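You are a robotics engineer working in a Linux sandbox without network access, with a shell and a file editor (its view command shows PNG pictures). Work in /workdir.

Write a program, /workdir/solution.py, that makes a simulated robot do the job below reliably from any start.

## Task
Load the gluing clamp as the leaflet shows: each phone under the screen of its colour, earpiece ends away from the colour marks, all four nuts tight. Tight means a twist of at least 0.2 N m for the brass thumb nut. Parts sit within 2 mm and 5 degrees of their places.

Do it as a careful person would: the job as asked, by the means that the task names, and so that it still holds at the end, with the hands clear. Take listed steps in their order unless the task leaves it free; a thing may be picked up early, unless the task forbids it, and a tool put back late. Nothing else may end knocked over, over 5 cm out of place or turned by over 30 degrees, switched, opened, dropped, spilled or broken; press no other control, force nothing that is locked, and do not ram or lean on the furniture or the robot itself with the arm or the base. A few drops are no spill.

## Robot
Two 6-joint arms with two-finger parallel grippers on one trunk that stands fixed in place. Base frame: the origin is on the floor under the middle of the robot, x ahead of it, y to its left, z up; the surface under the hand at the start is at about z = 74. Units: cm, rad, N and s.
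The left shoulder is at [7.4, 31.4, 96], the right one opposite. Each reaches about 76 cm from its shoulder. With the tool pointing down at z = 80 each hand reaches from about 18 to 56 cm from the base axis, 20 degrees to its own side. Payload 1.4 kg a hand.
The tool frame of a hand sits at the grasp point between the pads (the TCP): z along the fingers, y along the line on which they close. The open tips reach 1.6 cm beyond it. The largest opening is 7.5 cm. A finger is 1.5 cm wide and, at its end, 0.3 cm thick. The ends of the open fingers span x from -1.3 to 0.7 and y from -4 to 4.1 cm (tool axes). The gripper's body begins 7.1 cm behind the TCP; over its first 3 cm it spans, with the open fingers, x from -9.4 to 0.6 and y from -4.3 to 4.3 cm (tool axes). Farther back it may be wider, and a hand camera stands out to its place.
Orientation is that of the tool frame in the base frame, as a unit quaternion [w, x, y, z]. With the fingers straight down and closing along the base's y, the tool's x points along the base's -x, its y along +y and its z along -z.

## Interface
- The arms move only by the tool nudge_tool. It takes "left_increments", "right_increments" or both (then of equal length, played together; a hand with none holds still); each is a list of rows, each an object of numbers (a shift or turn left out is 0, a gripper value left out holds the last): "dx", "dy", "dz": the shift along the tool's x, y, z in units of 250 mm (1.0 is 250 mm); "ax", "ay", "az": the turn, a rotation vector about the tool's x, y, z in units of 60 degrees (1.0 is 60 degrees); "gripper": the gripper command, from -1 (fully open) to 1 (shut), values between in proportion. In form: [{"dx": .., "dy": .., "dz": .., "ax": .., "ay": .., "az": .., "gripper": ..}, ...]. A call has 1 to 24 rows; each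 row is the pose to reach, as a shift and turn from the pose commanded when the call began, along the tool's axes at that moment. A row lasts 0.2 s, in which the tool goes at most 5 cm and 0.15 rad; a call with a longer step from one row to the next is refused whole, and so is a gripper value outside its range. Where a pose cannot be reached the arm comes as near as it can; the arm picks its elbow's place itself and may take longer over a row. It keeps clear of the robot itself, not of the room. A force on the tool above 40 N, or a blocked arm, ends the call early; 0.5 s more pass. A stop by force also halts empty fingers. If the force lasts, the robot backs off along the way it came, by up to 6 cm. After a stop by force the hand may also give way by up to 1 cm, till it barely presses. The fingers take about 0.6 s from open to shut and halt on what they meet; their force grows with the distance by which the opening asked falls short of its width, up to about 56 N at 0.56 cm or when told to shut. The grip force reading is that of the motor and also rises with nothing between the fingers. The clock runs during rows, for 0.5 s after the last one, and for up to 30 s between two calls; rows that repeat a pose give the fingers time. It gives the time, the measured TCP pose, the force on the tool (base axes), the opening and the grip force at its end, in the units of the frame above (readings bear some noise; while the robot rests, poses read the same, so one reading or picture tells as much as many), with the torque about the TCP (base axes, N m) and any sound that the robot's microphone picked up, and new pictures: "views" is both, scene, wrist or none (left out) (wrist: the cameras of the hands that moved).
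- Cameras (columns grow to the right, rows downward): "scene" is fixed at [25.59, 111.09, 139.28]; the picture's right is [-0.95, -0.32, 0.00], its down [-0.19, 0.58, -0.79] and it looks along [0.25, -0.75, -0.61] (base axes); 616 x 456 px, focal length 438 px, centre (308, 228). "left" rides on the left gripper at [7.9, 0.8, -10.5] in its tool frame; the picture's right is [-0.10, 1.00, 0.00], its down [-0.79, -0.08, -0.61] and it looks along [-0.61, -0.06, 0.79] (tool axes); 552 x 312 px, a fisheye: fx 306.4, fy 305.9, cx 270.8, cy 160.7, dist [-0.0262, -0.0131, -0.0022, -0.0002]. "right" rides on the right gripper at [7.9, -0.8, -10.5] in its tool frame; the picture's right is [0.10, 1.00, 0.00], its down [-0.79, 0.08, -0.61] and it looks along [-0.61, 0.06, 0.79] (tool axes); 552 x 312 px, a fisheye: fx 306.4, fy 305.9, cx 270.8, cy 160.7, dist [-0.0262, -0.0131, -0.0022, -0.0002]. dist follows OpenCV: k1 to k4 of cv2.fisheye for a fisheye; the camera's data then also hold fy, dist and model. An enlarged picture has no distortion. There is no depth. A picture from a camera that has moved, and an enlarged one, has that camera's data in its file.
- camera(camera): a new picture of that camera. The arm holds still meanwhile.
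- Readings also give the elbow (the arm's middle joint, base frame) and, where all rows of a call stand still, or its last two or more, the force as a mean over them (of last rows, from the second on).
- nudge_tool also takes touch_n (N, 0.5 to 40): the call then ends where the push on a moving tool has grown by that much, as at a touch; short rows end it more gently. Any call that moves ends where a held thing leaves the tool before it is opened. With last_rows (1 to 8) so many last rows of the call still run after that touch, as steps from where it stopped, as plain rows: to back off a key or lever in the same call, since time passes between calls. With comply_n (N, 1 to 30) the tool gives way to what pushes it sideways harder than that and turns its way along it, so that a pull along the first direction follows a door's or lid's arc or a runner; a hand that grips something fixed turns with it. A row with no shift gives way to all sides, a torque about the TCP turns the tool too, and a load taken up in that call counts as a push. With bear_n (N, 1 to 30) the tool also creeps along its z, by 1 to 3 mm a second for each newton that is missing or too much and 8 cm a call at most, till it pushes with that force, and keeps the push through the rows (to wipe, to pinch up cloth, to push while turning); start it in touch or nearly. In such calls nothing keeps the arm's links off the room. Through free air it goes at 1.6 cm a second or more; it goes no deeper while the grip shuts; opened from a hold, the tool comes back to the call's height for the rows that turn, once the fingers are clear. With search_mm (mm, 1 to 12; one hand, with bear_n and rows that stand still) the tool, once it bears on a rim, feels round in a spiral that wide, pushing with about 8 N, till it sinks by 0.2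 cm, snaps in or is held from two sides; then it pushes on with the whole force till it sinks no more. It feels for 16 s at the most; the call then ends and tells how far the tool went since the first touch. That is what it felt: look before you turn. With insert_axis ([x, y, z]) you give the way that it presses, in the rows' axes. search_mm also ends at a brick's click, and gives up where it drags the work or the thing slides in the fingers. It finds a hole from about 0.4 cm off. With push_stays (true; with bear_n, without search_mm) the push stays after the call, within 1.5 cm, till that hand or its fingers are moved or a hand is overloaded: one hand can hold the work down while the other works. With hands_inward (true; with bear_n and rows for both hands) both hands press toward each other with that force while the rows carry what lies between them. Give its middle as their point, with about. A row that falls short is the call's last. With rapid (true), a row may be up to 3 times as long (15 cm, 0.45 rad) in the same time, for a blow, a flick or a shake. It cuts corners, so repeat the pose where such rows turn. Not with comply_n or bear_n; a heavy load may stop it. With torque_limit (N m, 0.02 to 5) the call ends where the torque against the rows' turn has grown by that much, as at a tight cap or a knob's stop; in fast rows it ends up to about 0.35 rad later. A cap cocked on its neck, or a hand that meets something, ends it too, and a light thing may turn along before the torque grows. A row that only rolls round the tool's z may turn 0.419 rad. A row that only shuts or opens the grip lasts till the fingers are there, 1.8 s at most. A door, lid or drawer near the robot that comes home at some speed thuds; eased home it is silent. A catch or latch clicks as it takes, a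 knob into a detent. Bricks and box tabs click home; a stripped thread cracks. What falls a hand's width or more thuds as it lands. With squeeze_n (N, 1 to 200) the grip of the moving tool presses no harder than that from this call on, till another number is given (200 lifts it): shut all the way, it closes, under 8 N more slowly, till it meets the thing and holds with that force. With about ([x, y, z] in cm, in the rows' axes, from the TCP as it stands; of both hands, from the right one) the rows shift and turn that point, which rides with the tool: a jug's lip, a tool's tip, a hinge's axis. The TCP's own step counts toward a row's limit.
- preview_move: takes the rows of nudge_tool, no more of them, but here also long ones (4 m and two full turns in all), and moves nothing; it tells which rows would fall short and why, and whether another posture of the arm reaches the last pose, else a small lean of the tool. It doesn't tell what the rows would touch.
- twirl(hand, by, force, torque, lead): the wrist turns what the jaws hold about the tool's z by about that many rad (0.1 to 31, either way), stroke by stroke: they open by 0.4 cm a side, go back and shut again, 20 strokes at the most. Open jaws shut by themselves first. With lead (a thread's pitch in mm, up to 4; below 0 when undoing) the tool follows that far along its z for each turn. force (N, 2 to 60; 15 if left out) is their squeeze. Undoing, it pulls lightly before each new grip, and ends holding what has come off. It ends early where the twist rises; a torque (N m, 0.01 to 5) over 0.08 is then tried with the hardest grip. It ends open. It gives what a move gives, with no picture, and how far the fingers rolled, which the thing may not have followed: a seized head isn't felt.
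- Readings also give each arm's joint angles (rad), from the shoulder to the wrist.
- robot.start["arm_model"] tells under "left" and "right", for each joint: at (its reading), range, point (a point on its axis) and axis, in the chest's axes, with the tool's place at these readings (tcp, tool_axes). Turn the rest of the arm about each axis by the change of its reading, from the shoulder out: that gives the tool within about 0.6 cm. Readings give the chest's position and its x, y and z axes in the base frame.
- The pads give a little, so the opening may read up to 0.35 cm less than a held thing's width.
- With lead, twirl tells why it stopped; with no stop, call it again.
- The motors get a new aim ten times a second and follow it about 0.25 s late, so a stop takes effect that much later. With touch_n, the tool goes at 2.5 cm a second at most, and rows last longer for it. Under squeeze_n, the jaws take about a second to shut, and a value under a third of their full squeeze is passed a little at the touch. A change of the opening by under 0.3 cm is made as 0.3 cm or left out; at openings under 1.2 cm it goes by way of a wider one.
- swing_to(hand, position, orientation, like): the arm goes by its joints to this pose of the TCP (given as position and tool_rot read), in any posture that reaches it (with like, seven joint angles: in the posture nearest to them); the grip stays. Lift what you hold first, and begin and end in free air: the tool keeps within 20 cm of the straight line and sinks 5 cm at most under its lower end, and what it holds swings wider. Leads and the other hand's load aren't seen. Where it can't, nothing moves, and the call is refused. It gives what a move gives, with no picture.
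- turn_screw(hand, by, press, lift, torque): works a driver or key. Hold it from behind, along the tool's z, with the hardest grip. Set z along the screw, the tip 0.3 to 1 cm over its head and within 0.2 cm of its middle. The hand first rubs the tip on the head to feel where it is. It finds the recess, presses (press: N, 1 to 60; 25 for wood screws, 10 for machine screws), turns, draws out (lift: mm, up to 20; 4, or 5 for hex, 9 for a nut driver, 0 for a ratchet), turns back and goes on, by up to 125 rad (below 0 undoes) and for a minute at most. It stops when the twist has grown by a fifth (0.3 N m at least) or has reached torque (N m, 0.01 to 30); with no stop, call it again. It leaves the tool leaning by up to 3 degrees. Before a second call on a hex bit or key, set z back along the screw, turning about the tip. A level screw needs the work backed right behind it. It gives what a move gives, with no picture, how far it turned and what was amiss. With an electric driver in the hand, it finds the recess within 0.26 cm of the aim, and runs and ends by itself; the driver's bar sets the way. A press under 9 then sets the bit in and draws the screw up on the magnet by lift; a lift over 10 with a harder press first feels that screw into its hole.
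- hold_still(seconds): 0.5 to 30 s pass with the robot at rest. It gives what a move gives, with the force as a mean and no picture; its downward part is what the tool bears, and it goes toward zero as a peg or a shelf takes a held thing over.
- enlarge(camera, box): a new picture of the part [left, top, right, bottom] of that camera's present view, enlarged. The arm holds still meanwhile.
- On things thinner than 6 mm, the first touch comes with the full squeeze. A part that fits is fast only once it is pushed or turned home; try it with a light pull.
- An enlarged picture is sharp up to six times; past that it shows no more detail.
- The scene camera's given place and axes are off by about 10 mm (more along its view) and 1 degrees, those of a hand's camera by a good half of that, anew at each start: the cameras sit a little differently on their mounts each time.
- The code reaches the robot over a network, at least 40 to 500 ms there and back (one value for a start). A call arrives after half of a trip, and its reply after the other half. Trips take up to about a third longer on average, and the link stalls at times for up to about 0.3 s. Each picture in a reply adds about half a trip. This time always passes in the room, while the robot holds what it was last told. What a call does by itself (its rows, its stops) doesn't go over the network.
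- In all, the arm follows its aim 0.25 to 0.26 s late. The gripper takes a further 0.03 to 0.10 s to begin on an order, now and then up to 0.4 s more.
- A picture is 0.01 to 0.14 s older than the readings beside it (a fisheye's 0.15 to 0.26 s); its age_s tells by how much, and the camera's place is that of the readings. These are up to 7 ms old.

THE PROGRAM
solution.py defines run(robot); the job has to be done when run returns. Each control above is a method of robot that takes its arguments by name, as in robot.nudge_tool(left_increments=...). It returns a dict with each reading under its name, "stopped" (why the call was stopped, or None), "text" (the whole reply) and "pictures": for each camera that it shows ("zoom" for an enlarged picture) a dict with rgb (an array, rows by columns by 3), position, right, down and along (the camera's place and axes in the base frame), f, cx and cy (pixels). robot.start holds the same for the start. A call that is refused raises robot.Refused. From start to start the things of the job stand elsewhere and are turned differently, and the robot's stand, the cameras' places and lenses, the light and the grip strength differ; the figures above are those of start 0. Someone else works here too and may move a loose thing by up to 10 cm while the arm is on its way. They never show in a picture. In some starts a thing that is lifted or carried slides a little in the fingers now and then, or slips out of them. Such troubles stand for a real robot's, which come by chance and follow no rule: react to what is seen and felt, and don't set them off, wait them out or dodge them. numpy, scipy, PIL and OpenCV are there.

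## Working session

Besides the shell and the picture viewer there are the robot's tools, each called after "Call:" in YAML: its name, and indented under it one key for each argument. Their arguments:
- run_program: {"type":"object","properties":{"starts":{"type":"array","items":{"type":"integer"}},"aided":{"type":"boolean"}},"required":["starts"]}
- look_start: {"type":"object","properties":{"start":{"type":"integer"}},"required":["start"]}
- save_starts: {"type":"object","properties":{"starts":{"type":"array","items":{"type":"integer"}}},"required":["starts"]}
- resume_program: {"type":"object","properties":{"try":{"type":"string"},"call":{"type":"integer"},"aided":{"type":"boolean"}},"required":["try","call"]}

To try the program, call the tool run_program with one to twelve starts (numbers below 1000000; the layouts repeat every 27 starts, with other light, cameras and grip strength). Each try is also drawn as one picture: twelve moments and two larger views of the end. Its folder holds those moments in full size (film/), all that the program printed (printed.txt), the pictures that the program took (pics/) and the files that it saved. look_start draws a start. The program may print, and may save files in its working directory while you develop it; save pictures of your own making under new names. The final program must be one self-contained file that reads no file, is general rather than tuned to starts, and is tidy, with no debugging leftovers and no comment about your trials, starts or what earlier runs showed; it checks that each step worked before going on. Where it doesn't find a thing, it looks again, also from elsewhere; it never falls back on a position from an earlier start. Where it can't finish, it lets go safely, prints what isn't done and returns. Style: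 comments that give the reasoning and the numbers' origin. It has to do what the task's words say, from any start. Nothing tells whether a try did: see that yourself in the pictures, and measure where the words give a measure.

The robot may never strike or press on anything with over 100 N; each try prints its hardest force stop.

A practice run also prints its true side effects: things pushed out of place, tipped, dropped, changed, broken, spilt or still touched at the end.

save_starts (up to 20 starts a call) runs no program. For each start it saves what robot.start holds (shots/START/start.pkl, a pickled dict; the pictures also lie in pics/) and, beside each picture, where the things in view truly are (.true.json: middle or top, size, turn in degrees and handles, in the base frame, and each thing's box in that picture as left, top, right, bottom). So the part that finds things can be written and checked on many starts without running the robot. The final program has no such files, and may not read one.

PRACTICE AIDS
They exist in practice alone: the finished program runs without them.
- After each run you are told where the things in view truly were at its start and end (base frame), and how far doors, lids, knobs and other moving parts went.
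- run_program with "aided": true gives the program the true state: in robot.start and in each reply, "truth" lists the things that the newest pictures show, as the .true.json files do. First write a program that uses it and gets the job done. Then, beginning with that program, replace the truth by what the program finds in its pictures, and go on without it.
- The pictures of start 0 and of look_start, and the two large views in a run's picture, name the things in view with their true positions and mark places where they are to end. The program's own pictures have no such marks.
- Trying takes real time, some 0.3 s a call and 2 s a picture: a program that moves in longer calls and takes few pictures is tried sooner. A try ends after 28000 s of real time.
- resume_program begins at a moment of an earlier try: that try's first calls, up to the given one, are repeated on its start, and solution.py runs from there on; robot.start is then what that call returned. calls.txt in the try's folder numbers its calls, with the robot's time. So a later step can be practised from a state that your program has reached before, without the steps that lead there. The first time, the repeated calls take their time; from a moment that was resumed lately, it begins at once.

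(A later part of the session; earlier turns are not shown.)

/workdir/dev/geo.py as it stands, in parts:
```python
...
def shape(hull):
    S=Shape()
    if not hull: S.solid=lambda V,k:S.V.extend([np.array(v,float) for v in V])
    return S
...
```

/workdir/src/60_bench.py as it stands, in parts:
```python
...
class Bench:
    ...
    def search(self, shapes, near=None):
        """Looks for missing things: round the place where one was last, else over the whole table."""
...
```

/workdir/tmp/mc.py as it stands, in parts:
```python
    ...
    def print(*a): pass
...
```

View /workdir/runs/032_start201/film.png

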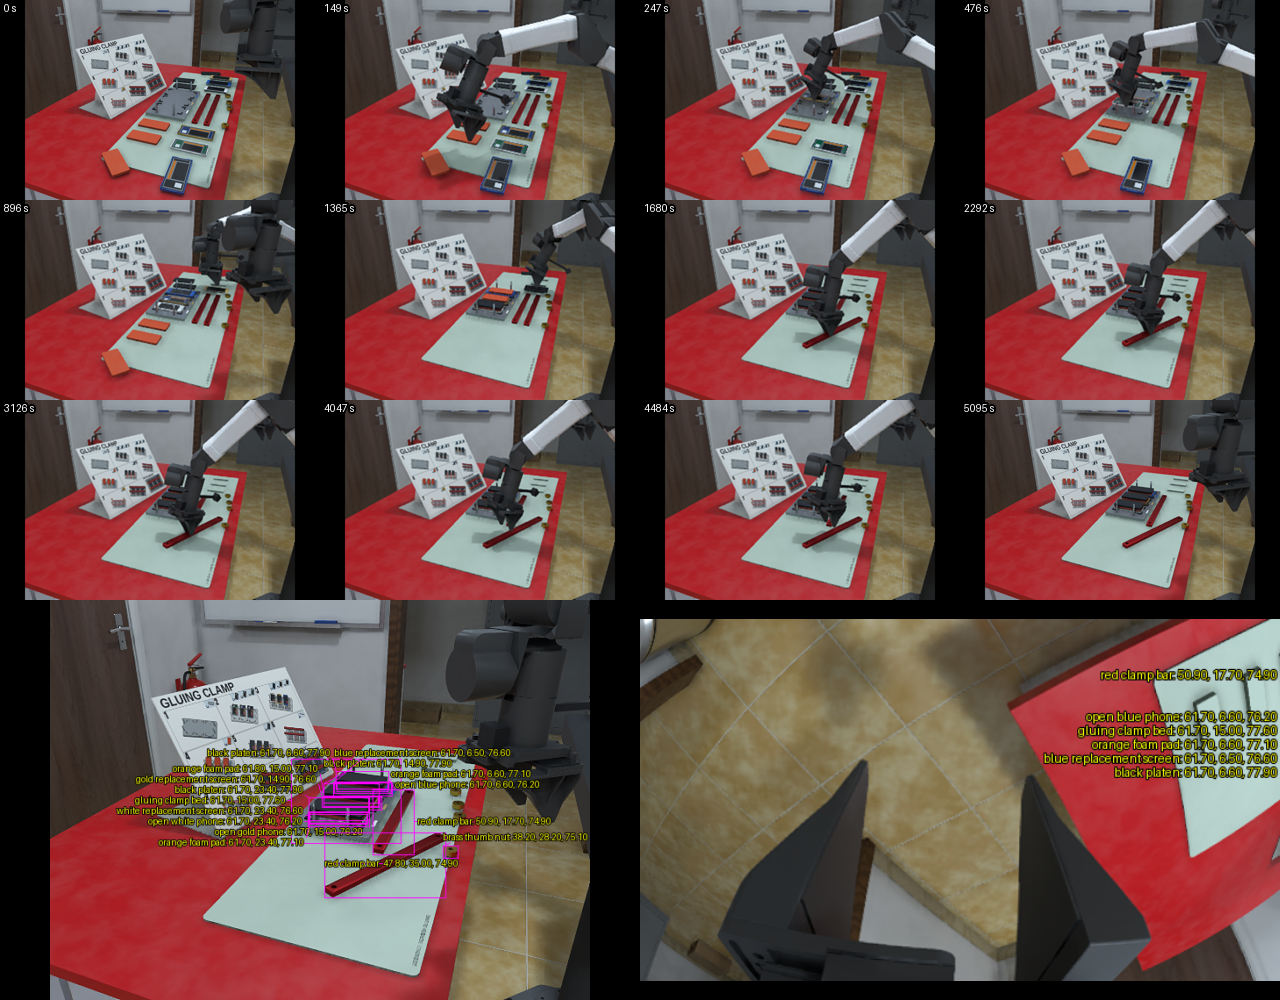

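View /workdir/runs/032_start203/film.png

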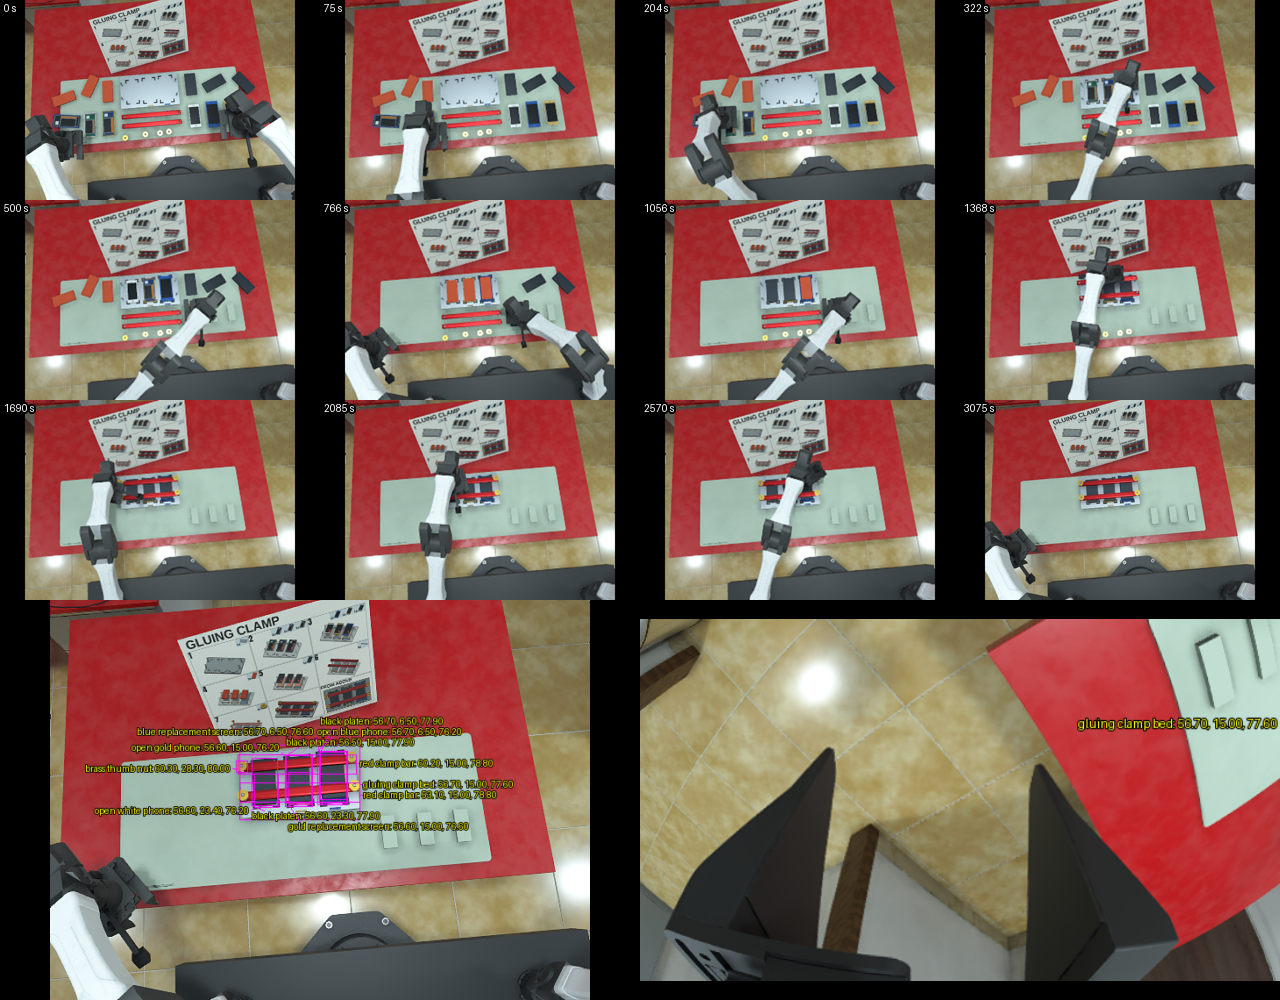

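```bash
cd /workdir && cat src/30_vision.py
```

```text
# ---------------------------------------------------------------- seeing

def luminance(c):
    return c @ np.array([0.3, 0.5, 0.2], np.float32)


# How much of a tint a colour has; an edge of that tint has more of it inside than outside.
TINTS = {
    'dark': lambda c: -luminance(c),
    'light': luminance,
    'black': lambda c: 0.5 * c.min(-1) - 1.5 * c.max(-1),
    'blue': lambda c: c[..., 2] - c[..., 0],
    'gold': lambda c: c[..., 0] - c[..., 2],
    'red': lambda c: c[..., 0] - 1.5 * c[..., 1],
    'orange': lambda c: np.minimum(c[..., 0] - c[..., 1], 3 * (c[..., 1] - c[..., 2])),
    'steel': lambda c: 2 * (c[..., 2] - c[..., 1]) + 0.5 * np.minimum(c[..., 1] - c[..., 0], 0),
}


def mat_colour(pictures):
    """The mat has the commonest of the bright, greenish colours; it serves as the white balance.

    A camera's cast mostly trades red for blue. The mat has about as much of each, the floor 40 % more red.
    """
    c = np.vstack([p.rgb[::3, ::3].reshape(-1, 3) for p in pictures]).astype(float) + 1
    r, g, b = np.log(c[c[:, 1] > 80].T)
    chroma, bins = np.c_[r - b, 2 * g - r - b], np.arange(-0.4, 0.5, 0.01)
    weights = ramp(r - b, 0.2, 0.05) * chroma[:, 1].clip(0, 0.25) ** 2
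    counts = cv2.GaussianBlur(np.histogram2d(*chroma.T, bins, weights=weights)[0], (0, 0), 2)
    peak = bins[list(np.unravel_index(counts.argmax(), counts.shape))] + 0.005
    return np.median(c[c[:, 1] > 80][norm(chroma - peak) < 0.05], axis=0)


def colour_classes(rgb, mat):
    """Soft memberships, 0 to 1, by hue, saturation and brightness beside the mat's."""
    balanced = (rgb * (np.array([0.89, 1.0, 0.89]) / mat)).astype(np.float32)
    hue, sat, value = cv2.split(cv2.cvtColor(balanced, cv2.COLOR_RGB2HSV))

    def hues(low, high, soft=5):
        return ramp(np.abs(wrap(hue - (low + high) / 2, 360)), (high - low + soft) / 2, (high - low - soft) / 2)
    lit = ramp(value, 0.12, 0.22)
    # Blur thins a phone's rim, but leaves it a cast of over 0.11 where it is gold or blue.
    cast = (balanced[..., 2] - balanced[..., 0]) / (balanced[..., 2] + balanced[..., 0] + 0.02)
    glare = np.maximum(ramp(value, 1.35, 1.5), ramp(rgb[..., :2].min(2), 238, 250))
    return {
        'warm': ramp(cast, -0.04, -0.1),
        'cool': ramp(cast, 0.05, 0.11),
        'black': ramp(value, 0.52, 0.34) * ramp(sat * value, 0.24, 0.14),
        'dim': ramp(value / cv2.blur(value, (21, 21)).clip(0.05), 0.9, 0.65),
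        'mat': ramp(balanced[..., 1] / balanced[..., ::2].mean(2).clip(0.01), 1.04, 1.09) * ramp(sat, 0.45, 0.3) * lit,
        'red': hues(-25, 5) * ramp(sat, 0.2, 0.35) * lit,
        'orange': hues(6, 25) * ramp(sat, 0.4, 0.55) * lit,
        'gold': hues(21, 60) * ramp(sat, 0.22, 0.38) * lit,
        'blue': hues(195, 245) * ramp(sat, 0.35, 0.5) * lit,
        'brass': np.maximum(hues(30, 72) * ramp(sat, 0.25, 0.4) * lit, glare),
    }


class Sighting:
    """A fitted pose with its covariance, and the share and number of edge points that agree."""

    def __init__(self, T, spread, share=0.0, count=0):
        self.T, self.spread, self.share, self.count = T, spread, share, count
        self.colour = self.cover = self.merit = 0.0


class Picture:
    """A hand camera's picture. T is the camera's pose; `hand` lists (solid, pose) in the way."""

    def __init__(self, data, T=np.eye(4), mat=None, hand=()):
        self.rgb, self.T, self.mat, self.hand = np.asarray(data['rgb']), T, mat, list(hand)
        self.f = np.array([data['f'], data.get('fy') or data['f']], float)
        self.centre = np.array([data['cx'], data['cy']], float)
        self.lens = np.r_[data['dist'][::-1], 1] if data.get('model') == 'fisheye' else None
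        self.smooth = cv2.GaussianBlur(self.rgb.astype(np.float32), (0, 0), 0.7)

    def pixel(self, points):
        X = apply(inv(self.T), points)
        if self.lens is None:
            return X[..., :2] / np.maximum(X[..., 2:], 1e-3) * self.f + self.centre
        r = np.maximum(norm(X[..., :2]), 1e-9)
        angle = np.minimum(np.arctan2(r, X[..., 2]), 1.4)
        return X[..., :2] * (angle * np.polyval(self.lens, angle ** 2) / r)[..., None] * self.f + self.centre

    def ray(self, pixels):
        d = (pixels - self.centre) / self.f
        if self.lens is not None:
            angle = r = np.maximum(norm(d), 1e-9)
            for _ in range(10):
                angle = r / np.polyval(self.lens, angle ** 2)
            d = d * (np.tan(angle) / r)[..., None]
        return unit(np.c_[d, np.ones(len(d))]) @ self.T[:3, :3].T

    def ground(self, pixel, z):
        eye, ray = self.T[:3, 3], self.ray(np.array([pixel], float))[0]
        return eye + ray * (z - eye[2]) / min(ray[2], -0.3)

    def colours(self, pixels):
        """Pixel i covers i to i + 1 in the cameras' data, hence the half."""
        at = (pixels - 0.5).astype(np.float32)
        return cv2.remap(self.smooth, at[..., 0], at[..., 1], cv2.INTER_CUBIC, borderMode=cv2.BORDER_REPLICATE)

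    def shows(self, points, others=()):
        pixels = self.pixel(points)
        seen = (pixels > 3).all(1) & (pixels < np.array(self.rgb.shape[1::-1]) - 4).all(1)
        for bodies, margin in ((self.hand, 0.15), (others, 0.06)):
            for solid, T in bodies:
                back = inv(T)
                seen[seen] = ~solid.hides(apply(back, self.T[:3, 3]), apply(back, points[seen]), margin, 0.99)
        return seen

    def edges(self, shape, T, reach, others):
        """For each model edge point, the sight line to the best edge within `reach` rad across it."""
        eye = self.T[:3, 3]
        distance = norm(T[:3, 3] - eye)
        step = np.clip(min(6 * distance / self.f[0], 0.1 * shape.half[0]), 0.08, 0.3)
        blur = distance * max(3 / self.f[0], 1.5 * reach)
        points, along, out, tint = shape.edge_points(apply(inv(T), eye), step, blur)
        seen = self.shows(apply(T, points), others)
        if seen.sum() < 8:
            return None
        points, along, out, tint = points[seen], along[seen], out[seen], tint[seen]
        X, d = apply(T, points), along @ T[:3, :3].T
        across = unit(np.cross(X - eye, d))
        across *= np.sign((across * (out @ T[:3, :3].T)).sum(1))[:, None]
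        at = self.pixel(X)
        tangent = unit(self.pixel(X + 1e-3 * d) - at)
        normal = tangent[:, ::-1] * (-1, 1)
        gain = ((self.pixel(X + 1e-4 * norm(X - eye)[:, None] * across) - at) * normal).sum(1) / 1e-4
        normal *= np.sign(gain)[:, None]
        width = np.clip(reach * np.median(np.abs(gain)), 2, 45)
        offsets = np.arange(-int(width) - 3, int(width) + 4.0)
        profile = np.mean([self.colours((at + s * tangent)[:, None] + offsets[:, None] * normal[:, None])
                           for s in (-1.2, 0, 1.2)], axis=0)
        change = norm(profile[:, 2:] - profile[:, :-2])
        contrast = change.copy()
        for name in set(tint) - {'any'}:
            amount = TINTS[name](profile[tint == name])
            contrast[tint == name] = amount[:, :-2] - amount[:, 2:]
        contrast, middle, offsets = contrast[:, 1:-1], change[:, 1:-1], offsets[2:-2]
        # An edge is a peak of colour change with the right sense, above the grain of 4 grey levels.
        peak = (middle >= change[:, :-2]) & (middle > change[:, 2:]) & (contrast > np.maximum(4, 0.2 * middle))
        merit = peak * np.sqrt(np.abs(contrast)) * np.exp(-0.5 * (offsets / width) ** 2)
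        i, j = np.arange(len(at)), merit.argmax(1)
        a, b, c = change[i, j], change[i, j + 1], change[i, j + 2]
        offset = offsets[j] + np.clip(0.5 * (a - c) / np.minimum(a - 2 * b + c, -1e-6), -0.5, 0.5)
        weight = (merit[i, j] > 0) * np.clip(contrast[i, j] / 15, 0, 1)
        return points, along, self.ray(at + offset[:, None] * normal), np.abs(gain), weight

    def colour_score(self, shape, T, others):
        """Agreement of the patches with their colour classes, -1 to 1, and the share of them in view."""
        total, weights, cover = 0.0, 1e-9, []
        for colour, weight, points in shape.patches:
            points = apply(T, points)
            seen = self.shows(points, others)
            cover.append(seen.mean())
            if seen.any() and colour != 'dim':
                member = colour_classes(self.colours(self.pixel(points[seen])[None]), self.mat)[colour]
                total += weight * seen.mean() * (2 * member.mean() - 1)
                weights += abs(weight) * seen.mean()
        return total / weights, np.mean(cover)

    def right_way_round(self, shape, T, others):
        """Above 0 where a screen's slot and button are at the ends where the pose has them, below 0 if swapped."""
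        a, b = shape.half
        u, v = np.meshgrid(np.linspace(0.78 * a, 0.98 * a, 20), np.linspace(-0.6 * b, 0.6 * b, 45))
        slot = np.hypot(u - 0.886 * a, (np.abs(v) - 0.24 * b).clip(0))
        ring = np.hypot(u - 0.879 * a, v) - 0.15 * b
        score = 0.0
        for end in (-1, 1):
            points = apply(T, np.stack([end * u, v, 0 * u], -1))
            if self.shows(points.reshape(-1, 3), others).all():
                colours = self.colours(self.pixel(points))
                # The edges across the screen drop out with the median along them.
                ink = norm(colours - np.median(colours, axis=0)).astype(np.float32)
                fits = [cv2.matchTemplate(ink, np.exp(-(d[2:-2, 2:-2] / 0.12) ** 2).astype(np.float32),
                                          cv2.TM_CCOEFF_NORMED).max() for d in (slot, ring)]
                score += end * (fits[0] - fits[1])
        return score

    def sight(self, shape, T, reach, trust, others=()):
        shape = WHEEL if shape is NUT and slope(T) > 1.2 else shape
        found = fit([self], shape, T, reach, trust, others)
        found.colour, found.cover = self.colour_score(shape, found.T, others)
        found.merit = (found.share + found.colour) / 2
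        return found

    def polish(self, shape, seen, trust, others=()):
        """Parallel edges let a fit catch on the wrong ones, so a poor one is tried again from round about."""
        along = unit((seen.T - self.T)[:3, 3])
        for d in (0.4 * along, 0.25 * unit(np.cross(along, UP)), 0.2 * UP):
            for sense in (1, -1) if seen.share < 0.82 else ():
                other = self.sight(shape, shift(*sense * d) @ seen.T, 0.2, trust, others)
                seen = other if other.share > seen.share + 0.03 else seen
        return seen

    def candidates(self, shape, plane, radius, most, others=(), yaws=None):
        """Poses in a plane where the shape's colour patches match best, best first."""
        cell, size = 0.3, norm(shape.half) + 1.7
        k, n = int(size / cell) + 1, int((radius + size) / cell) + 1
        axis = np.arange(-n, n + 1) * cell
        points = apply(plane, np.stack(np.meshgrid(axis, axis, 0), -1).reshape(-1, 3))
        seen = self.shows(points, others).reshape(len(axis), -1)
        classes = colour_classes(self.colours(self.pixel(points).reshape(len(axis), -1, 2)), self.mat)
        maps = {colour: ((2 * classes[colour] - 1) * seen).astype(np.float32) for colour, _, _ in shape.patches}
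        if yaws is None:
            # Steps that move the far corner by about 0.6 cm.
            yaws = np.linspace(0, shape.period, int(shape.period * size / 0.7) + 1, endpoint=False)
        scores = np.zeros((len(yaws), 2 * (n - k) + 1, 2 * (n - k) + 1), np.float32)
        for score, yaw in zip(scores, yaws):
            kernels = {colour: np.zeros((2 * k + 1, 2 * k + 1), np.float32) for colour in maps}
            for colour, weight, spots in shape.patches:
                column, row = (np.round(apply(turn(z=yaw), spots)[:, :2] / cell).astype(int) + k).T
                np.add.at(kernels[colour], (row, column), weight / len(spots))
            for colour in maps:
                score += cv2.matchTemplate(maps[colour], kernels[colour], cv2.TM_CCORR)
        best, which = scores.max(0) / sum(abs(w) for _, w, _ in shape.patches), scores.argmax(0)
        found = []
        while len(found) < most and best.max() > 0.3:
            row, column = map(int, np.unravel_index(best.argmax(), best.shape))
            found.append(plane @ flat(axis[column + k], axis[row + k], 0, yaws[which[row, column]]))
            cv2.circle(best, (column, row), int(min(2.5, 1.6 * shape.half.min()) / cell), -1, -1)
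        return found


def fit(pictures, shape, T, reach, trust, others=()):
    """Moves the pose T till the shape's edges lie on those in the pictures.

    `reach` is how far off they may be at first, in cm. `trust` is the guess's spread: sideways and
    in height in cm, in slope and in heading in rad.
    """
    guess, prior = T, np.diag(np.repeat(trust, (2, 1, 2, 1)) ** -2.0)
    angle = reach / norm(T[:3, 3] - pictures[0].T[:3, 3])
    while True:
        found = [(p, p.edges(shape, T, angle, others)) for p in pictures]
        found = [(np.tile(p.T[:3, 3], (len(e[0]), 1)), *e) for p, e in found if e]
        if not found:
            return Sighting(guess, np.linalg.inv(prior))
        eye, points, along, rays, gain, weight = map(np.concatenate, zip(*found))
        for i in range(6):
            X = apply(T, points)
            normal = unit(np.cross(rays, along @ T[:3, :3].T)) * (gain / norm(X - eye))[:, None]
            error = (normal * (X - eye)).sum(1)
            J = np.c_[normal, np.cross(X - T[:3, 3], normal)]
            # Points that disagree lose their say as the limit, in pixels, shrinks.
            limit = np.maximum(0.6 * 0.7 ** i * angle * gain, 0.6)
            w = weight / (1 + (error / limit) ** 2) ** 2 / (2 * limit) ** 2
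            spread = np.linalg.inv(J.T @ (J * w[:, None]) + prior)
            T = moved(T, -spread @ (J.T @ (w * error) + prior @ gap(guess, T)))
        if angle < 0.005:
            good = (weight > 0) & (np.abs(error) < np.maximum(1.0, 0.025 * gain / norm(X - eye)))
            return Sighting(T, spread, good.mean(), good.sum())
        angle /= 2
```

```bash
cd /workdir && sed -n 1,215p src/60_bench.py; cat tmp/ck.py dev/common.py; cat runs/032_start203/pics/$(ls runs/032_start203/pics | grep zoom.json | head -1)
```

```text
# ---------------------------------------------------------------- the bench

# Spreads of a guess, as `fit` takes them.
LOOSE = (2.0, 2.0, 0.08, 0.1)  # at an unknown height
LYING = (1.0, 0.3, 0.03, 0.1)  # on the mat, or where it was last seen
LEVEL = (0.5, 0.01, 0.002, 0.05)  # flat on a known support
VIEW_BEND = 0.45  # with less of a bend at the elbow, the readings of the hand's pitch are off by degrees


class Thing:
    def __init__(self, shape, T):
        self.shape, self.T = shape, T
        self.seat = None  # its pose in the bed's frame, once it is in place
        self.held = None  # its pose in the tool frame, while a hand has it
        self.followed = False  # whether it has had a look of its own
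        self.doubts, self.leans = 0, 0  # how often it has been checked and found out of place, and found leaning
        self.misses = 0  # how often in a row the fingers have failed to take it
        self.turned, self.snug = 0.0, False  # how far it has been screwed on, in rad, and whether it was ever tight

    def covers(self, points, margin=0.0):
        return (np.abs(apply(inv(self.T), points)[..., :2]) < self.shape.half + margin).all(-1)

    def overlaps(self, other):
        return self.covers(other.T[:3, 3], 0.5) or other.covers(self.T[:3, 3], 0.5)


class LoadedBed:
    """The bed and the parts in place on it, to be fitted as one shape."""

    half, patches = BED.half, BED.patches

    def __init__(self, things):
        self.parts = [(t.shape, t.seat) for t in things if t.seat is not None]
        self.outlined = [(BED, np.eye(4))]
        # The bed's own edges are the most exact, but the platens and the bars leave too few of them in view.
        if sum(shape is PLATEN for shape, _ in self.parts) == COUNT[PLATEN]:
            self.outlined += [(shape, seat) for shape, seat in self.parts if shape in (PLATEN, BAR)]

    def edge_points(self, eye, step, blur):
        found = []
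        for shape, T in self.outlined:
            points, along, out, tint = shape.edge_points(apply(inv(T), eye), step, blur)
            points, keep = apply(T, points), np.ones(len(points), bool)
            for other, seat in self.parts:
                if seat is not T:
                    back = inv(seat)
                    keep[keep] = ~other.solids[0].hides(apply(back, eye), apply(back, points[keep]), 0.06, 0.99)
            found.append((points[keep], along[keep] @ T[:3, :3].T, out[keep] @ T[:3, :3].T, tint[keep]))
        return map(np.concatenate, zip(*found))


class Obstacles:
    """What a hand could run into: things, and points on them and on whatever else stands about."""

    def __init__(self, things, others, level):
        self.things, self.level = things, level
        # Seen from afar, a thin part may seem sunk into the mat, and would then not count.
        poses = [lifted(t.T, max(0, level + 0.4 + t.shape.thick - t.T[2, 3]) * (t.seat is None)) for t in things]
        self.points = np.vstack([apply(T, t.shape.skin) for T, t in zip(poses, things)] + others)

    def room(self, T, opening):
        """The least distance of the hand from them, but for those that the fingertips may stand on."""
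        near, tips = self.points[norm(self.points[:, :2] - T[:2, 3]) < 20], apply(T, fingertips(opening))
        points, above = apply(inv(T), near), near[:, 2] > apply(T, TIP)[2] + 0.3
        fingers = min(body.clearance(points[above]).min(initial=9) for body in finger_bodies(opening))
        # A fingertip is thin enough to pass between the points of a face.
        if fingers < 0.75 and any((t.covers(tips, -0.15) & (apply(inv(t.T), tips)[:, 2] < -0.45)).any()
                                  for t in self.things):
            return -1
        lowest = min(apply(T, body.vertices)[:, 2].min() for body in (CAMERA_BODY, finger_bodies(opening)[-1]))
        return min(fingers, CAMERA_BODY.clearance(points).min(initial=9), lowest - self.level - 0.4)


def like(shape, T, other):
    """Of the poses in which a shape looks the same as at T, the one with the nearest heading to the other."""
    angle = heading(inv(T) @ other)
    return T @ turn(z=angle - wrap(angle, shape.period) if shape.period else angle)


def from_afar(shape):
    """A shape with the symmetry that this one seems to have: a screen's ends are much alike."""
    return PLATEN if shape.kind == 'screen' else shape


class Bench:
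    """Knows where the things are, in one world frame to which both arms are calibrated."""

    # Views over each arm's half of the table, as `Arm.polar` takes them, and others for a second look.
    SWEEP = [(-40, 24, 94, 25, -8), (-40, 39, 93, 20, 0), (0, 38, 92, -15, 0),
             (0, 22, 94, 0, -8), (40, 27, 94, -25, -8), (35, 40, 92, -25, 0)]
    SECOND_SWEEP = [(-55, 34, 95, 0, 0), (-45, 44, 90, 10, 10), (-25, 45, 90, 0, 10), (-20, 30, 92, -40, -5),
                    (-15, 26, 90, 70, 0), (20, 30, 92, 45, -5), (20, 45, 90, 0, 10), (50, 42, 92, 10, 0)]

    def __init__(self, robot):
        self.robot = robot
        self.left, self.right = self.arms = Arm(robot, 'left'), Arm(robot, 'right')
        self.level = 74.0  # the table's height as the task gives it; the calibration refines it
        self.bed, self.things = None, []
        self.anchor = None  # the bed's pose as the last good view of it had it, made level
        self.stands = []  # those that the screens have been taken off
        self.random = np.random.default_rng(0)

    def park(self, arm):
        rest = arm.polar(-40, 26, self.level + 21)
        if norm(arm.T[:3, 3] - rest[:3, 3]) > 5:
            arm.go(*self.route(arm, rest))

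    def travel(self, arm, goal, **options):
        """Takes an empty hand to the goal over everything; the other arm makes way first."""
        self.park(self.arms[arm is self.left])
        arm.go(*self.route(arm, goal), **options)

    def route(self, arm, goal):
        """A nut on a stud's tip reaches 8.3 cm over the table, and the fingertips 1.8 below the TCP."""
        ends, z = (arm.T, goal), self.level + 11.5
        if norm((goal - arm.T)[:2, 3]) < 2 and norm(gap(*ends)[3:]) < 0.15:
            return [goal]
        return [arm.within_reach(shift(z=z - T[2, 3]) @ T) for T in ends if T[2, 3] < z - 1] + [goal]

    def tour(self, arm, goals):
        pictures = []
        for goal in goals:
            try:
                self.travel(arm, arm.within_reach(goal, VIEW_BEND), opening=7.5)
                pictures.append(arm.look())
            except Trouble as trouble:
                print('A view is left out:', trouble)
        return pictures

    def circle_round(self, arm, point):
        """Views that turn each joint differently, so that their errors can be told apart."""
        return self.tour(arm, [arm.view(point, distance, arm.bearing(point) + yaw * DEG, tilt * DEG)
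                               for distance, yaw, tilt in ((23, -55, 0), (27, -20, 25), (21, 0, 0), (23, 55, 0))])

    def detect(self, picture, shapes, fallen=False, trust=LYING):
        """The things of these shapes that the picture shows; of two in one place the likelier counts."""
        x, y, _ = picture.ground((270, 110), self.level)
        found, trust = [], LOOSE if fallen else trust
        for shape in shapes:
            for height in self.level + shape.top + np.array((-0.5, 1.3, 3.2) if fallen else (0,)):
                for T in picture.candidates(shape, shift(x, y, height), 28, COUNT.get(shape, 1) + 2):
                    seen = picture.sight(shape, T, 0.6, trust)
                    if seen.colour > (0.35 if fallen and shape is NUT else 0.6):
                        seen = self.other_ways(picture, shape, seen, trust, leaning=fallen)
                    if seen.merit > 0.76 and seen.share > 0.55 and seen.cover > 0.55 and seen.count > 20:
                        found.append((Thing(shape, seen.T), seen))
        kept = []
        for thing, seen in sorted(found, key=lambda f: -f[1].merit):
            if thing.shape is BED or not any(other.shape is not BED and thing.overlaps(other) for other, _ in kept):
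                kept.append((thing, seen))
        return kept

    @staticmethod
    def other_ways(picture, shape, seen, trust, others=(), leaning=False):
        """The templates tell neither a screen's ends apart, nor how a thing leans."""
        if shape.kind == 'screen' and picture.right_way_round(shape, seen.T, others) < -0.15:
            seen = picture.sight(shape, seen.T @ turn(z=np.pi), 0.4, trust, others)
        tries = [seen]
        if shape is NUT and seen.share < 0.93:
            middle = seen.T[:3, 3] - (0, 0, 0.3)
            tries += [picture.sight(NUT, pose(middle, rot((*axis, 0))), 0.5, (1.0, 0.3, 0.3, 0.05), others)
                      for axis in np.vstack([circle(0.75, 8), [(0, 0)]])]
            wheels = [picture.sight(NUT, flat(*middle, yaw) @ ON_RIM, 0.6, (1.0, 1.0, 0.08, 0.2), others)
                      for yaw in np.arange(16) * np.pi / 8 if leaning]
            # Of so many guesses, one fits three quarters of its edges to any patch of the yellow floor.
            tries += [wheel for wheel in wheels if wheel.share > 0.8]
        elif leaning and seen.share < 0.8:
            tries += [picture.sight(shape, seen.T @ turn(*axis), 0.6, (1.0, 1.0, 0.2, 0.1), others)
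                      for axis in circle(0.25, 4)]
        return max(tries, key=lambda s: s.share - 0.05 * slope(s.T))

    def calibrate(self, sightings):
        """Finds the arms' errors under which all views agree on where each landmark lies flat."""
        shapes = list(dict.fromkeys(shape for _, shape, _ in sightings))
        first = {shape: seen.T for _, shape, seen in sorted(sightings, key=lambda s: s[2].merit)}
        # What the error model leaves over is about 0.1 cm and 0.003 rad.
        floor = np.diag([0.1] * 3 + [0.003] * 3) ** 2
        terms = [(self.arms.index(p.arm), p.q, shapes.index(shape),
                  inv(p.arm.true(p.q)) @ like(from_afar(shape), seen.T, first[shape]),
                  np.linalg.inv(np.linalg.cholesky(4 * seen.spread + floor))) for p, shape, seen in sightings]
        spreads = np.tile([0.04] * 6 + [0.012] * 3 + [0.008] * 3 + [0.25] * 3, 2)

        def misses(x):
            errors, places = x[:30].reshape(2, 15), x[31:].reshape(-1, 3)
            marks = [flat(u, v, x[30] + shape.top, yaw) for shape, (u, v, yaw) in zip(shapes, places)]
            out = np.array([W @ gap(marks[k], self.arms[i].true(q, errors[i]) @ T) for i, q, k, T, W in terms])
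            # A landmark that was mistaken or moved must not pull the rest.
            out /= (1 + (out ** 2).sum(1, keepdims=True) / 12) ** 0.4
            return np.r_[out.ravel(), x[:30] / spreads, (x[30] - 74.0) / 0.3]
        start = np.r_[self.left.errors, self.right.errors, self.level,
                      np.ravel([(*first[shape][:2, 3], heading(first[shape])) for shape in shapes])]
        x = least_squares(misses, start, x_scale='jac', max_nfev=30, ftol=1e-4).x
        self.left.errors, self.right.errors, self.level = x[:15], x[15:30], x[30]
        note('calibrated', x[30], '\n', x[:12] / DEG, x[12:15], '\n', x[15:27] / DEG, x[27:30], '\n', norm(misses(x)[:-31].reshape(-1, 6)))  # dev
        return {shape: flat(u, v, x[30] + shape.top, yaw) for shape, (u, v, yaw) in zip(shapes, x[31:].reshape(-1, 3))}

    def landmarks(self, pictures):
        """Sightings of the things that there is only one of."""
        shapes = [BED, *PHONE.values(), *SCREEN.values()]
        return [(picture, thing.shape, seen) for picture in pictures
                for thing, seen in self.detect(picture.arm.locate(picture), shapes, trust=LOOSE)
                if seen.share > 0.7 and seen.merit > 0.82]

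    def survey(self):
        pictures, sightings = [], []
        for arm in (self.right, self.left):
            taken = self.tour(arm, [arm.polar(*view) for view in self.SWEEP])
            arm.settle_in(taken)
            found = self.landmarks(taken)
            if len(found) < 3 or not any(shape is BED for _, shape, _ in sightings + found) and arm is self.left:
                more = self.tour(arm, [arm.polar(*view) for view in self.SECOND_SWEEP])
                taken, found = taken + more, found + self.landmarks(more)
            # The left arm loads the bed, so it is calibrated there; the right one at the screens.
exec(open('dev/common.py').read())
exec(open('dev/wrap.py').read())
def note(*a): print(*[('%.2f' % x if isinstance(x, (float, np.floating)) else x) for x in a])
def shown(*a): pass
def load(path):
    H=Job.__new__(Job); n,H.__dict__=Unpk(open(path,'rb')).load()
    H.stands=[s if isinstance(s,Thing) else Thing(STAND,lifted(s,-.3)) for s in H.stands]
    for t in H.things: [t.__dict__.setdefault(k,0) for k in ('doubts','misses','snug','leans')]
    if H.bed and 'anchor' not in H.__dict__: H.anchor=flat(*H.bed.T[:2,3],H.level+BED.top,heading(H.bed.T))
    return H
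MOST=3
import pickle,time,json,glob,sys
for f in sorted(glob.glob('/workdir/src/[1-9]*.py')): exec(compile(open(f).read(),f,'exec'))
np.set_printoptions(suppress=True,precision=3,linewidth=200)
def q2T(p,q): return pose(p,Rotation.from_quat([*q[1:],q[0]]).as_matrix())
def camT(d): return pose(d['position'],Rotation.from_matrix(np.array([d['right'],d['down'],d['along']],float).T).as_matrix())
def overlay(pic,items,scale=2,others=()):
    im=cv2.resize(pic.rgb,None,fx=scale,fy=scale,interpolation=cv2.INTER_CUBIC)
    for shape,T,*lab in items:
        e=pic.edges(shape,T,.004,others)
        if e is None: continue
        P,al,rays,g,w=e; uv=pic.pixel(apply(T,P)); q=pic.pixel(pic.T[:3,3]+rays*10)
        for a,b,ww in zip(uv,q,w):
            cv2.circle(im,tuple(int(v) for v in (a*scale-.5)*16),12,(0,255,0) if ww>0 and norm(a-b)<1.2 else (255,0,255),-1,cv2.LINE_AA,4)
        if lab: cv2.putText(im,lab[0],tuple(int(v) for v in pic.pixel(T[:3,3])*scale-[25,0]),0,.45,(255,255,0),1,cv2.LINE_AA)
    return im
def sheet(ims,cols,out='/workdir/tmp/a.png'):
    rows=[]
    for r in range(0,len(ims),cols):
        R=ims[r:r+cols]; h=max(i.shape[0] for i in R); rows.append(np.hstack([np.pad(i,((0,h-i.shape[0]),(0,0),(0,0))) for i in R]))
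    w=max(r.shape[1] for r in rows); cv2.imwrite(out,np.vstack([np.pad(r,((0,0),(0,w-r.shape[1]),(0,0))) for r in rows])[...,::-1])
{"position": [31.76, 46.77, 86.55], "right": [0.1098, 0.993, 0.0434], "down": [0.6439, -0.1042, 0.758], "along": [0.7572, -0.0553, -0.6509], "f": 429.5, "cx": 275.3, "cy": 286.4, "age_s": 0.237}
```

```bash
cd /workdir && sed -n 215,406p src/60_bench.py | grep -n -A42 "def spot_bed\|def move_bed" | head -90; cat > tmp/fp.py <<'E'
"fp.py RUN cols scale idx|a:b : pictures of a final-build run -> tmp/a.png"
import sys,glob,cv2,numpy as np,re
run,cols,sc=sys.argv[1],int(sys.argv[2]),float(sys.argv[3])
F={int(re.search(r'/(\d+)_',f)[1]):f for f in glob.glob(f'/workdir/runs/{run}/pics/*.png')}
ims=[]
for a in sys.argv[4:]:
    idx=[i for i in sorted(F) if int(a.split(':')[0])<=i<=int(a.split(':')[-1])]
    for i in idx:
        im=cv2.imread(F[i]); s=sc*(456/max(im.shape[:2]) if 'zoom' in F[i] else 456/552); im=cv2.resize(im,None,fx=s,fy=s,interpolation=cv2.INTER_AREA if s<1 else cv2.INTER_CUBIC)
        cv2.putText(im,str(i),(4,14),0,.5,(0,255,255),1); ims.append(im)
rows=[]
for r in range(0,len(ims),cols):
    R=ims[r:r+cols]; h=max(i.shape[0] for i in R); rows.append(np.hstack([np.pad(i,((0,h-i.shape[0]),(0,0),(0,0))) for i in R]))
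w=max(r.shape[1] for r in rows); cv2.imwrite('/workdir/tmp/a.png',np.vstack([np.pad(r,((0,0),(0,w-r.shape[1]),(0,0))) for r in rows])); print(len(ims))
E
awk '$2>1000 && $2<1010 || $2>1200 && $2<1205' runs/032_start203/calls.txt; ls runs/032_start203/pics | grep png | awk -F_ '$1>540 && $1<760' | sort -n | tr '\n' ' '
```

```text
152:    def spot_bed(self, picture):
153-        """Refreshes the bed's pose, and with it those of the things in place on it."""
154-        shape, others = LoadedBed(self.things), [(t.shape.solids[0], t.T) for t in self.things if t.seat is None]
155-        trust = (0.5, 0.3, 0.015, 0.03)
156-        seen = picture.polish(shape, picture.sight(shape, self.bed.T, 0.5, trust, others), trust, others)
157-        if seen.share < 0.7:
158-            # A run of poor views may have led the pose astray, so the search starts afresh.
159-            tries = [self.anchor] + [self.anchor @ shift(u, v) for u, v in circle(0.6, 4)]
160-            tries += picture.candidates(BED, self.anchor, 12, 2, others, np.arange(-12, 13) * 0.03)
161-            # The hand's pitch is the least sure of the readings.
162-            tries += [picture.T @ turn(x=by) @ inv(picture.T) @ self.anchor for by in (-0.09, -0.045, 0.045, 0.09)]
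163-            seen = max([seen] + [picture.sight(shape, T, 0.5, (1.0, 0.5, 0.02, 0.05), others) for T in tries],
164-                       key=lambda s: s.share - 0.5 * slope(s.T) - 0.02 * norm((s.T - self.anchor)[:3, 3]))
165-        note('  bed', seen.share, seen.count, gap(self.bed.T, seen.T), np.sqrt(np.diag(seen.spread))[:3], gap(self.anchor, seen.T))  # dev
166-        shown(picture, BED, seen)  # dev
167-        if seen.share < 0.5 or seen.count < (35 if seen.share > 0.75 else 50):
168-            return False
169-        self.move_bed(seen.T)
170-        if seen.share > 0.7 and seen.count > 300:
171-            self.anchor = flat(*seen.T[:2, 3], self.anchor[2, 3], heading(seen.T))
172-        return True
173-
174-    def spot_round(self, picture, thing):
175-        """Refreshes what lies beside a thing from the same picture, so that the gaps between them are right."""
176-        for other in self.things:
177-            if other is not thing and other.seat is None and norm((other.T - thing.T)[:2, 3]) < 14:
178-                self.spot(picture, other, 3)
179-        if self.bed.covers(thing.T[:3, 3], 7):
180-            self.spot_bed(picture)
181-
182:    def move_bed(self, T):
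183-        self.bed.T = T
184-        for thing in self.things:
185-            if thing.seat is not None:
186-                thing.T = T @ thing.seat
187-
188-    def obstacles(self, but=None):
189-        # The robot itself, with the room that preview_move asks for: the trunk's front edge and the arms' columns.
190-        robot = [np.c_[np.full(84, 14.5), np.arange(-42, 42), np.full(84, 83.0)]]
191-        robot += [arm.chain.base + prism(circle(7), z, z + 2) for arm in self.arms for z in range(84, 104, 4)]
192-        return Obstacles([t for t in self.things + self.stands + [self.bed] if t is not but], robot, self.level)
544 1000.2 s nudge_tool
545 1001.5 s nudge_tool
546 1003.4 s nudge_tool
547 1003.6 s enlarge
548 1004.9 s nudge_tool
549 1006.8 s nudge_tool
550 1008.9 s nudge_tool
551 1009.1 s enlarge
669 1201.4 s nudge_tool
670 1201.6 s enlarge
671 1202.8 s nudge_tool
672 1203.0 s enlarge
673 1204.3 s nudge_tool
542_zoom.png 546_zoom.png 549_zoom.png 553_zoom.png 555_zoom.png 558_zoom.png 563_right.png 565_zoom.png 569_zoom.png 573_zoom.png 575_zoom.png 580_zoom.png 585_left.png 587_zoom.png 592_zoom.png 596_zoom.png 603_right.png 605_right.png 608_left.png 610_left.png 612_zoom.png 617_zoom.png 621_zoom.png 624_zoom.png 630_zoom.png 633_zoom.png 635_zoom.png 637_zoom.png 646_zoom.png 649_zoom.png 651_zoom.png 653_zoom.png 656_zoom.png 660_left.png 661_zoom.png 664_zoom.png 669_zoom.png 673_zoom.png 675_zoom.png 681_left.png 683_left.png 685_left.png 686_zoom.png 688_zoom.png 691_zoom.png 695_zoom.png 697_zoom.png 703_zoom.png 711_zoom.png 716_zoom.png 718_zoom.png 720_zoom.png 725_zoom.png 729_zoom.png 738_zoom.png 741_zoom.png 743_zoom.png 746_zoom.png 749_left.png 751_left.png 754_zoom.png 757_zoom.png 
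```

```bash
cd /workdir && python3 tmp/fp.py 032_start203 6 0.55 585:700
```

```text
Traceback (most recent call last):
  File "/workdir/tmp/fp.py", line 14, in <module>
    w=max(r.shape[1] for r in rows); cv2.imwrite('/workdir/tmp/a.png',np.vstack([np.pad(r,((0,0),(0,w-r.shape[1]),(0,0))) for r in rows])); print(len(ims))
ValueError: max() iterable argument is empty
```

View /workdir/tmp/a.png

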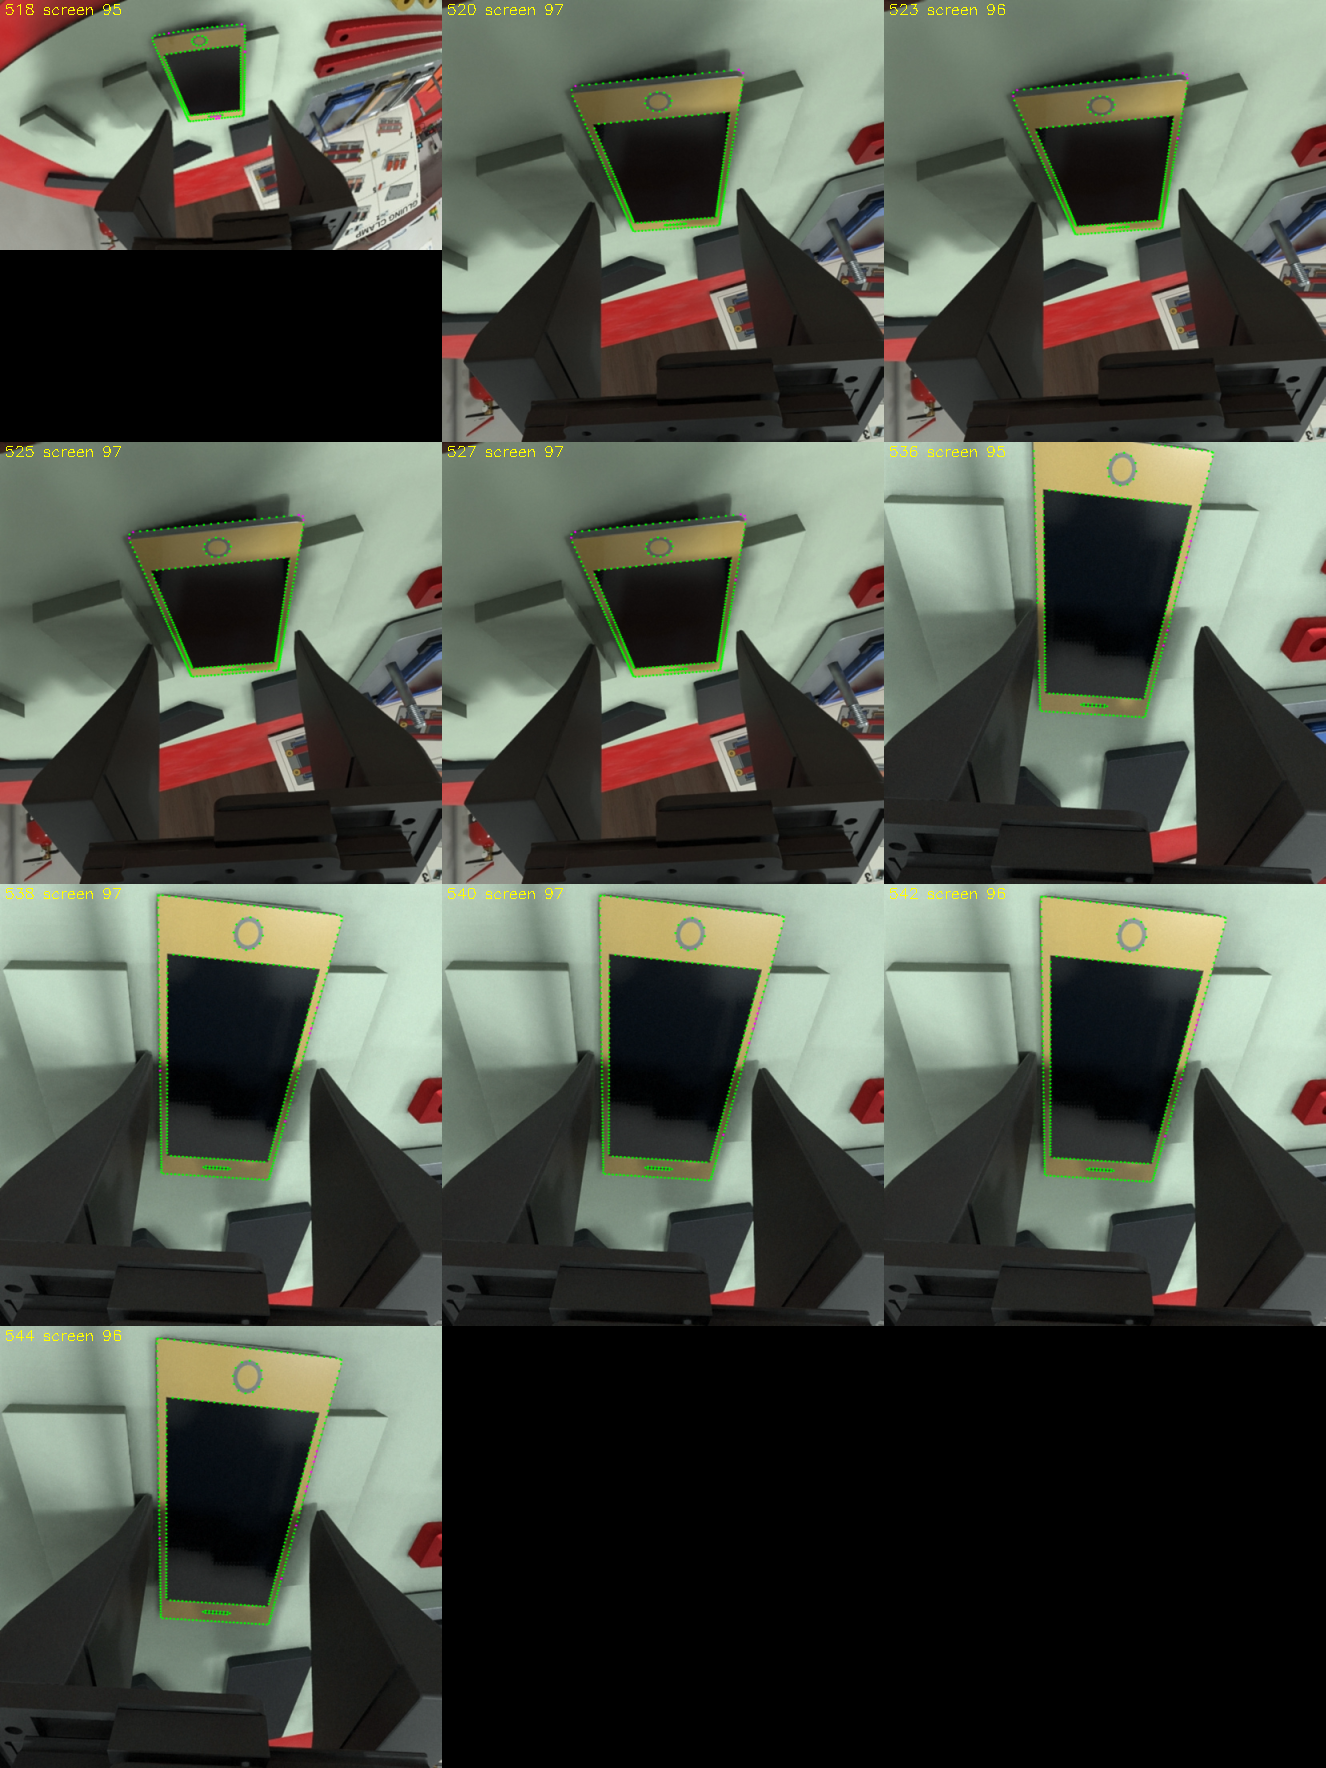

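```bash
cd /workdir && sed -i "s#r'/(\\\\d+)_'#r'pics/(\\\\d+)_'#" tmp/fp.py && grep -n "re.search" tmp/fp.py && python3 tmp/fp.py 032_start203 6 0.5 585:700
```

```text
4:F={int(re.search(r'pics/(\d+)_',f)[1]):f for f in glob.glob(f'/workdir/runs/{run}/pics/*.png')}
35
```

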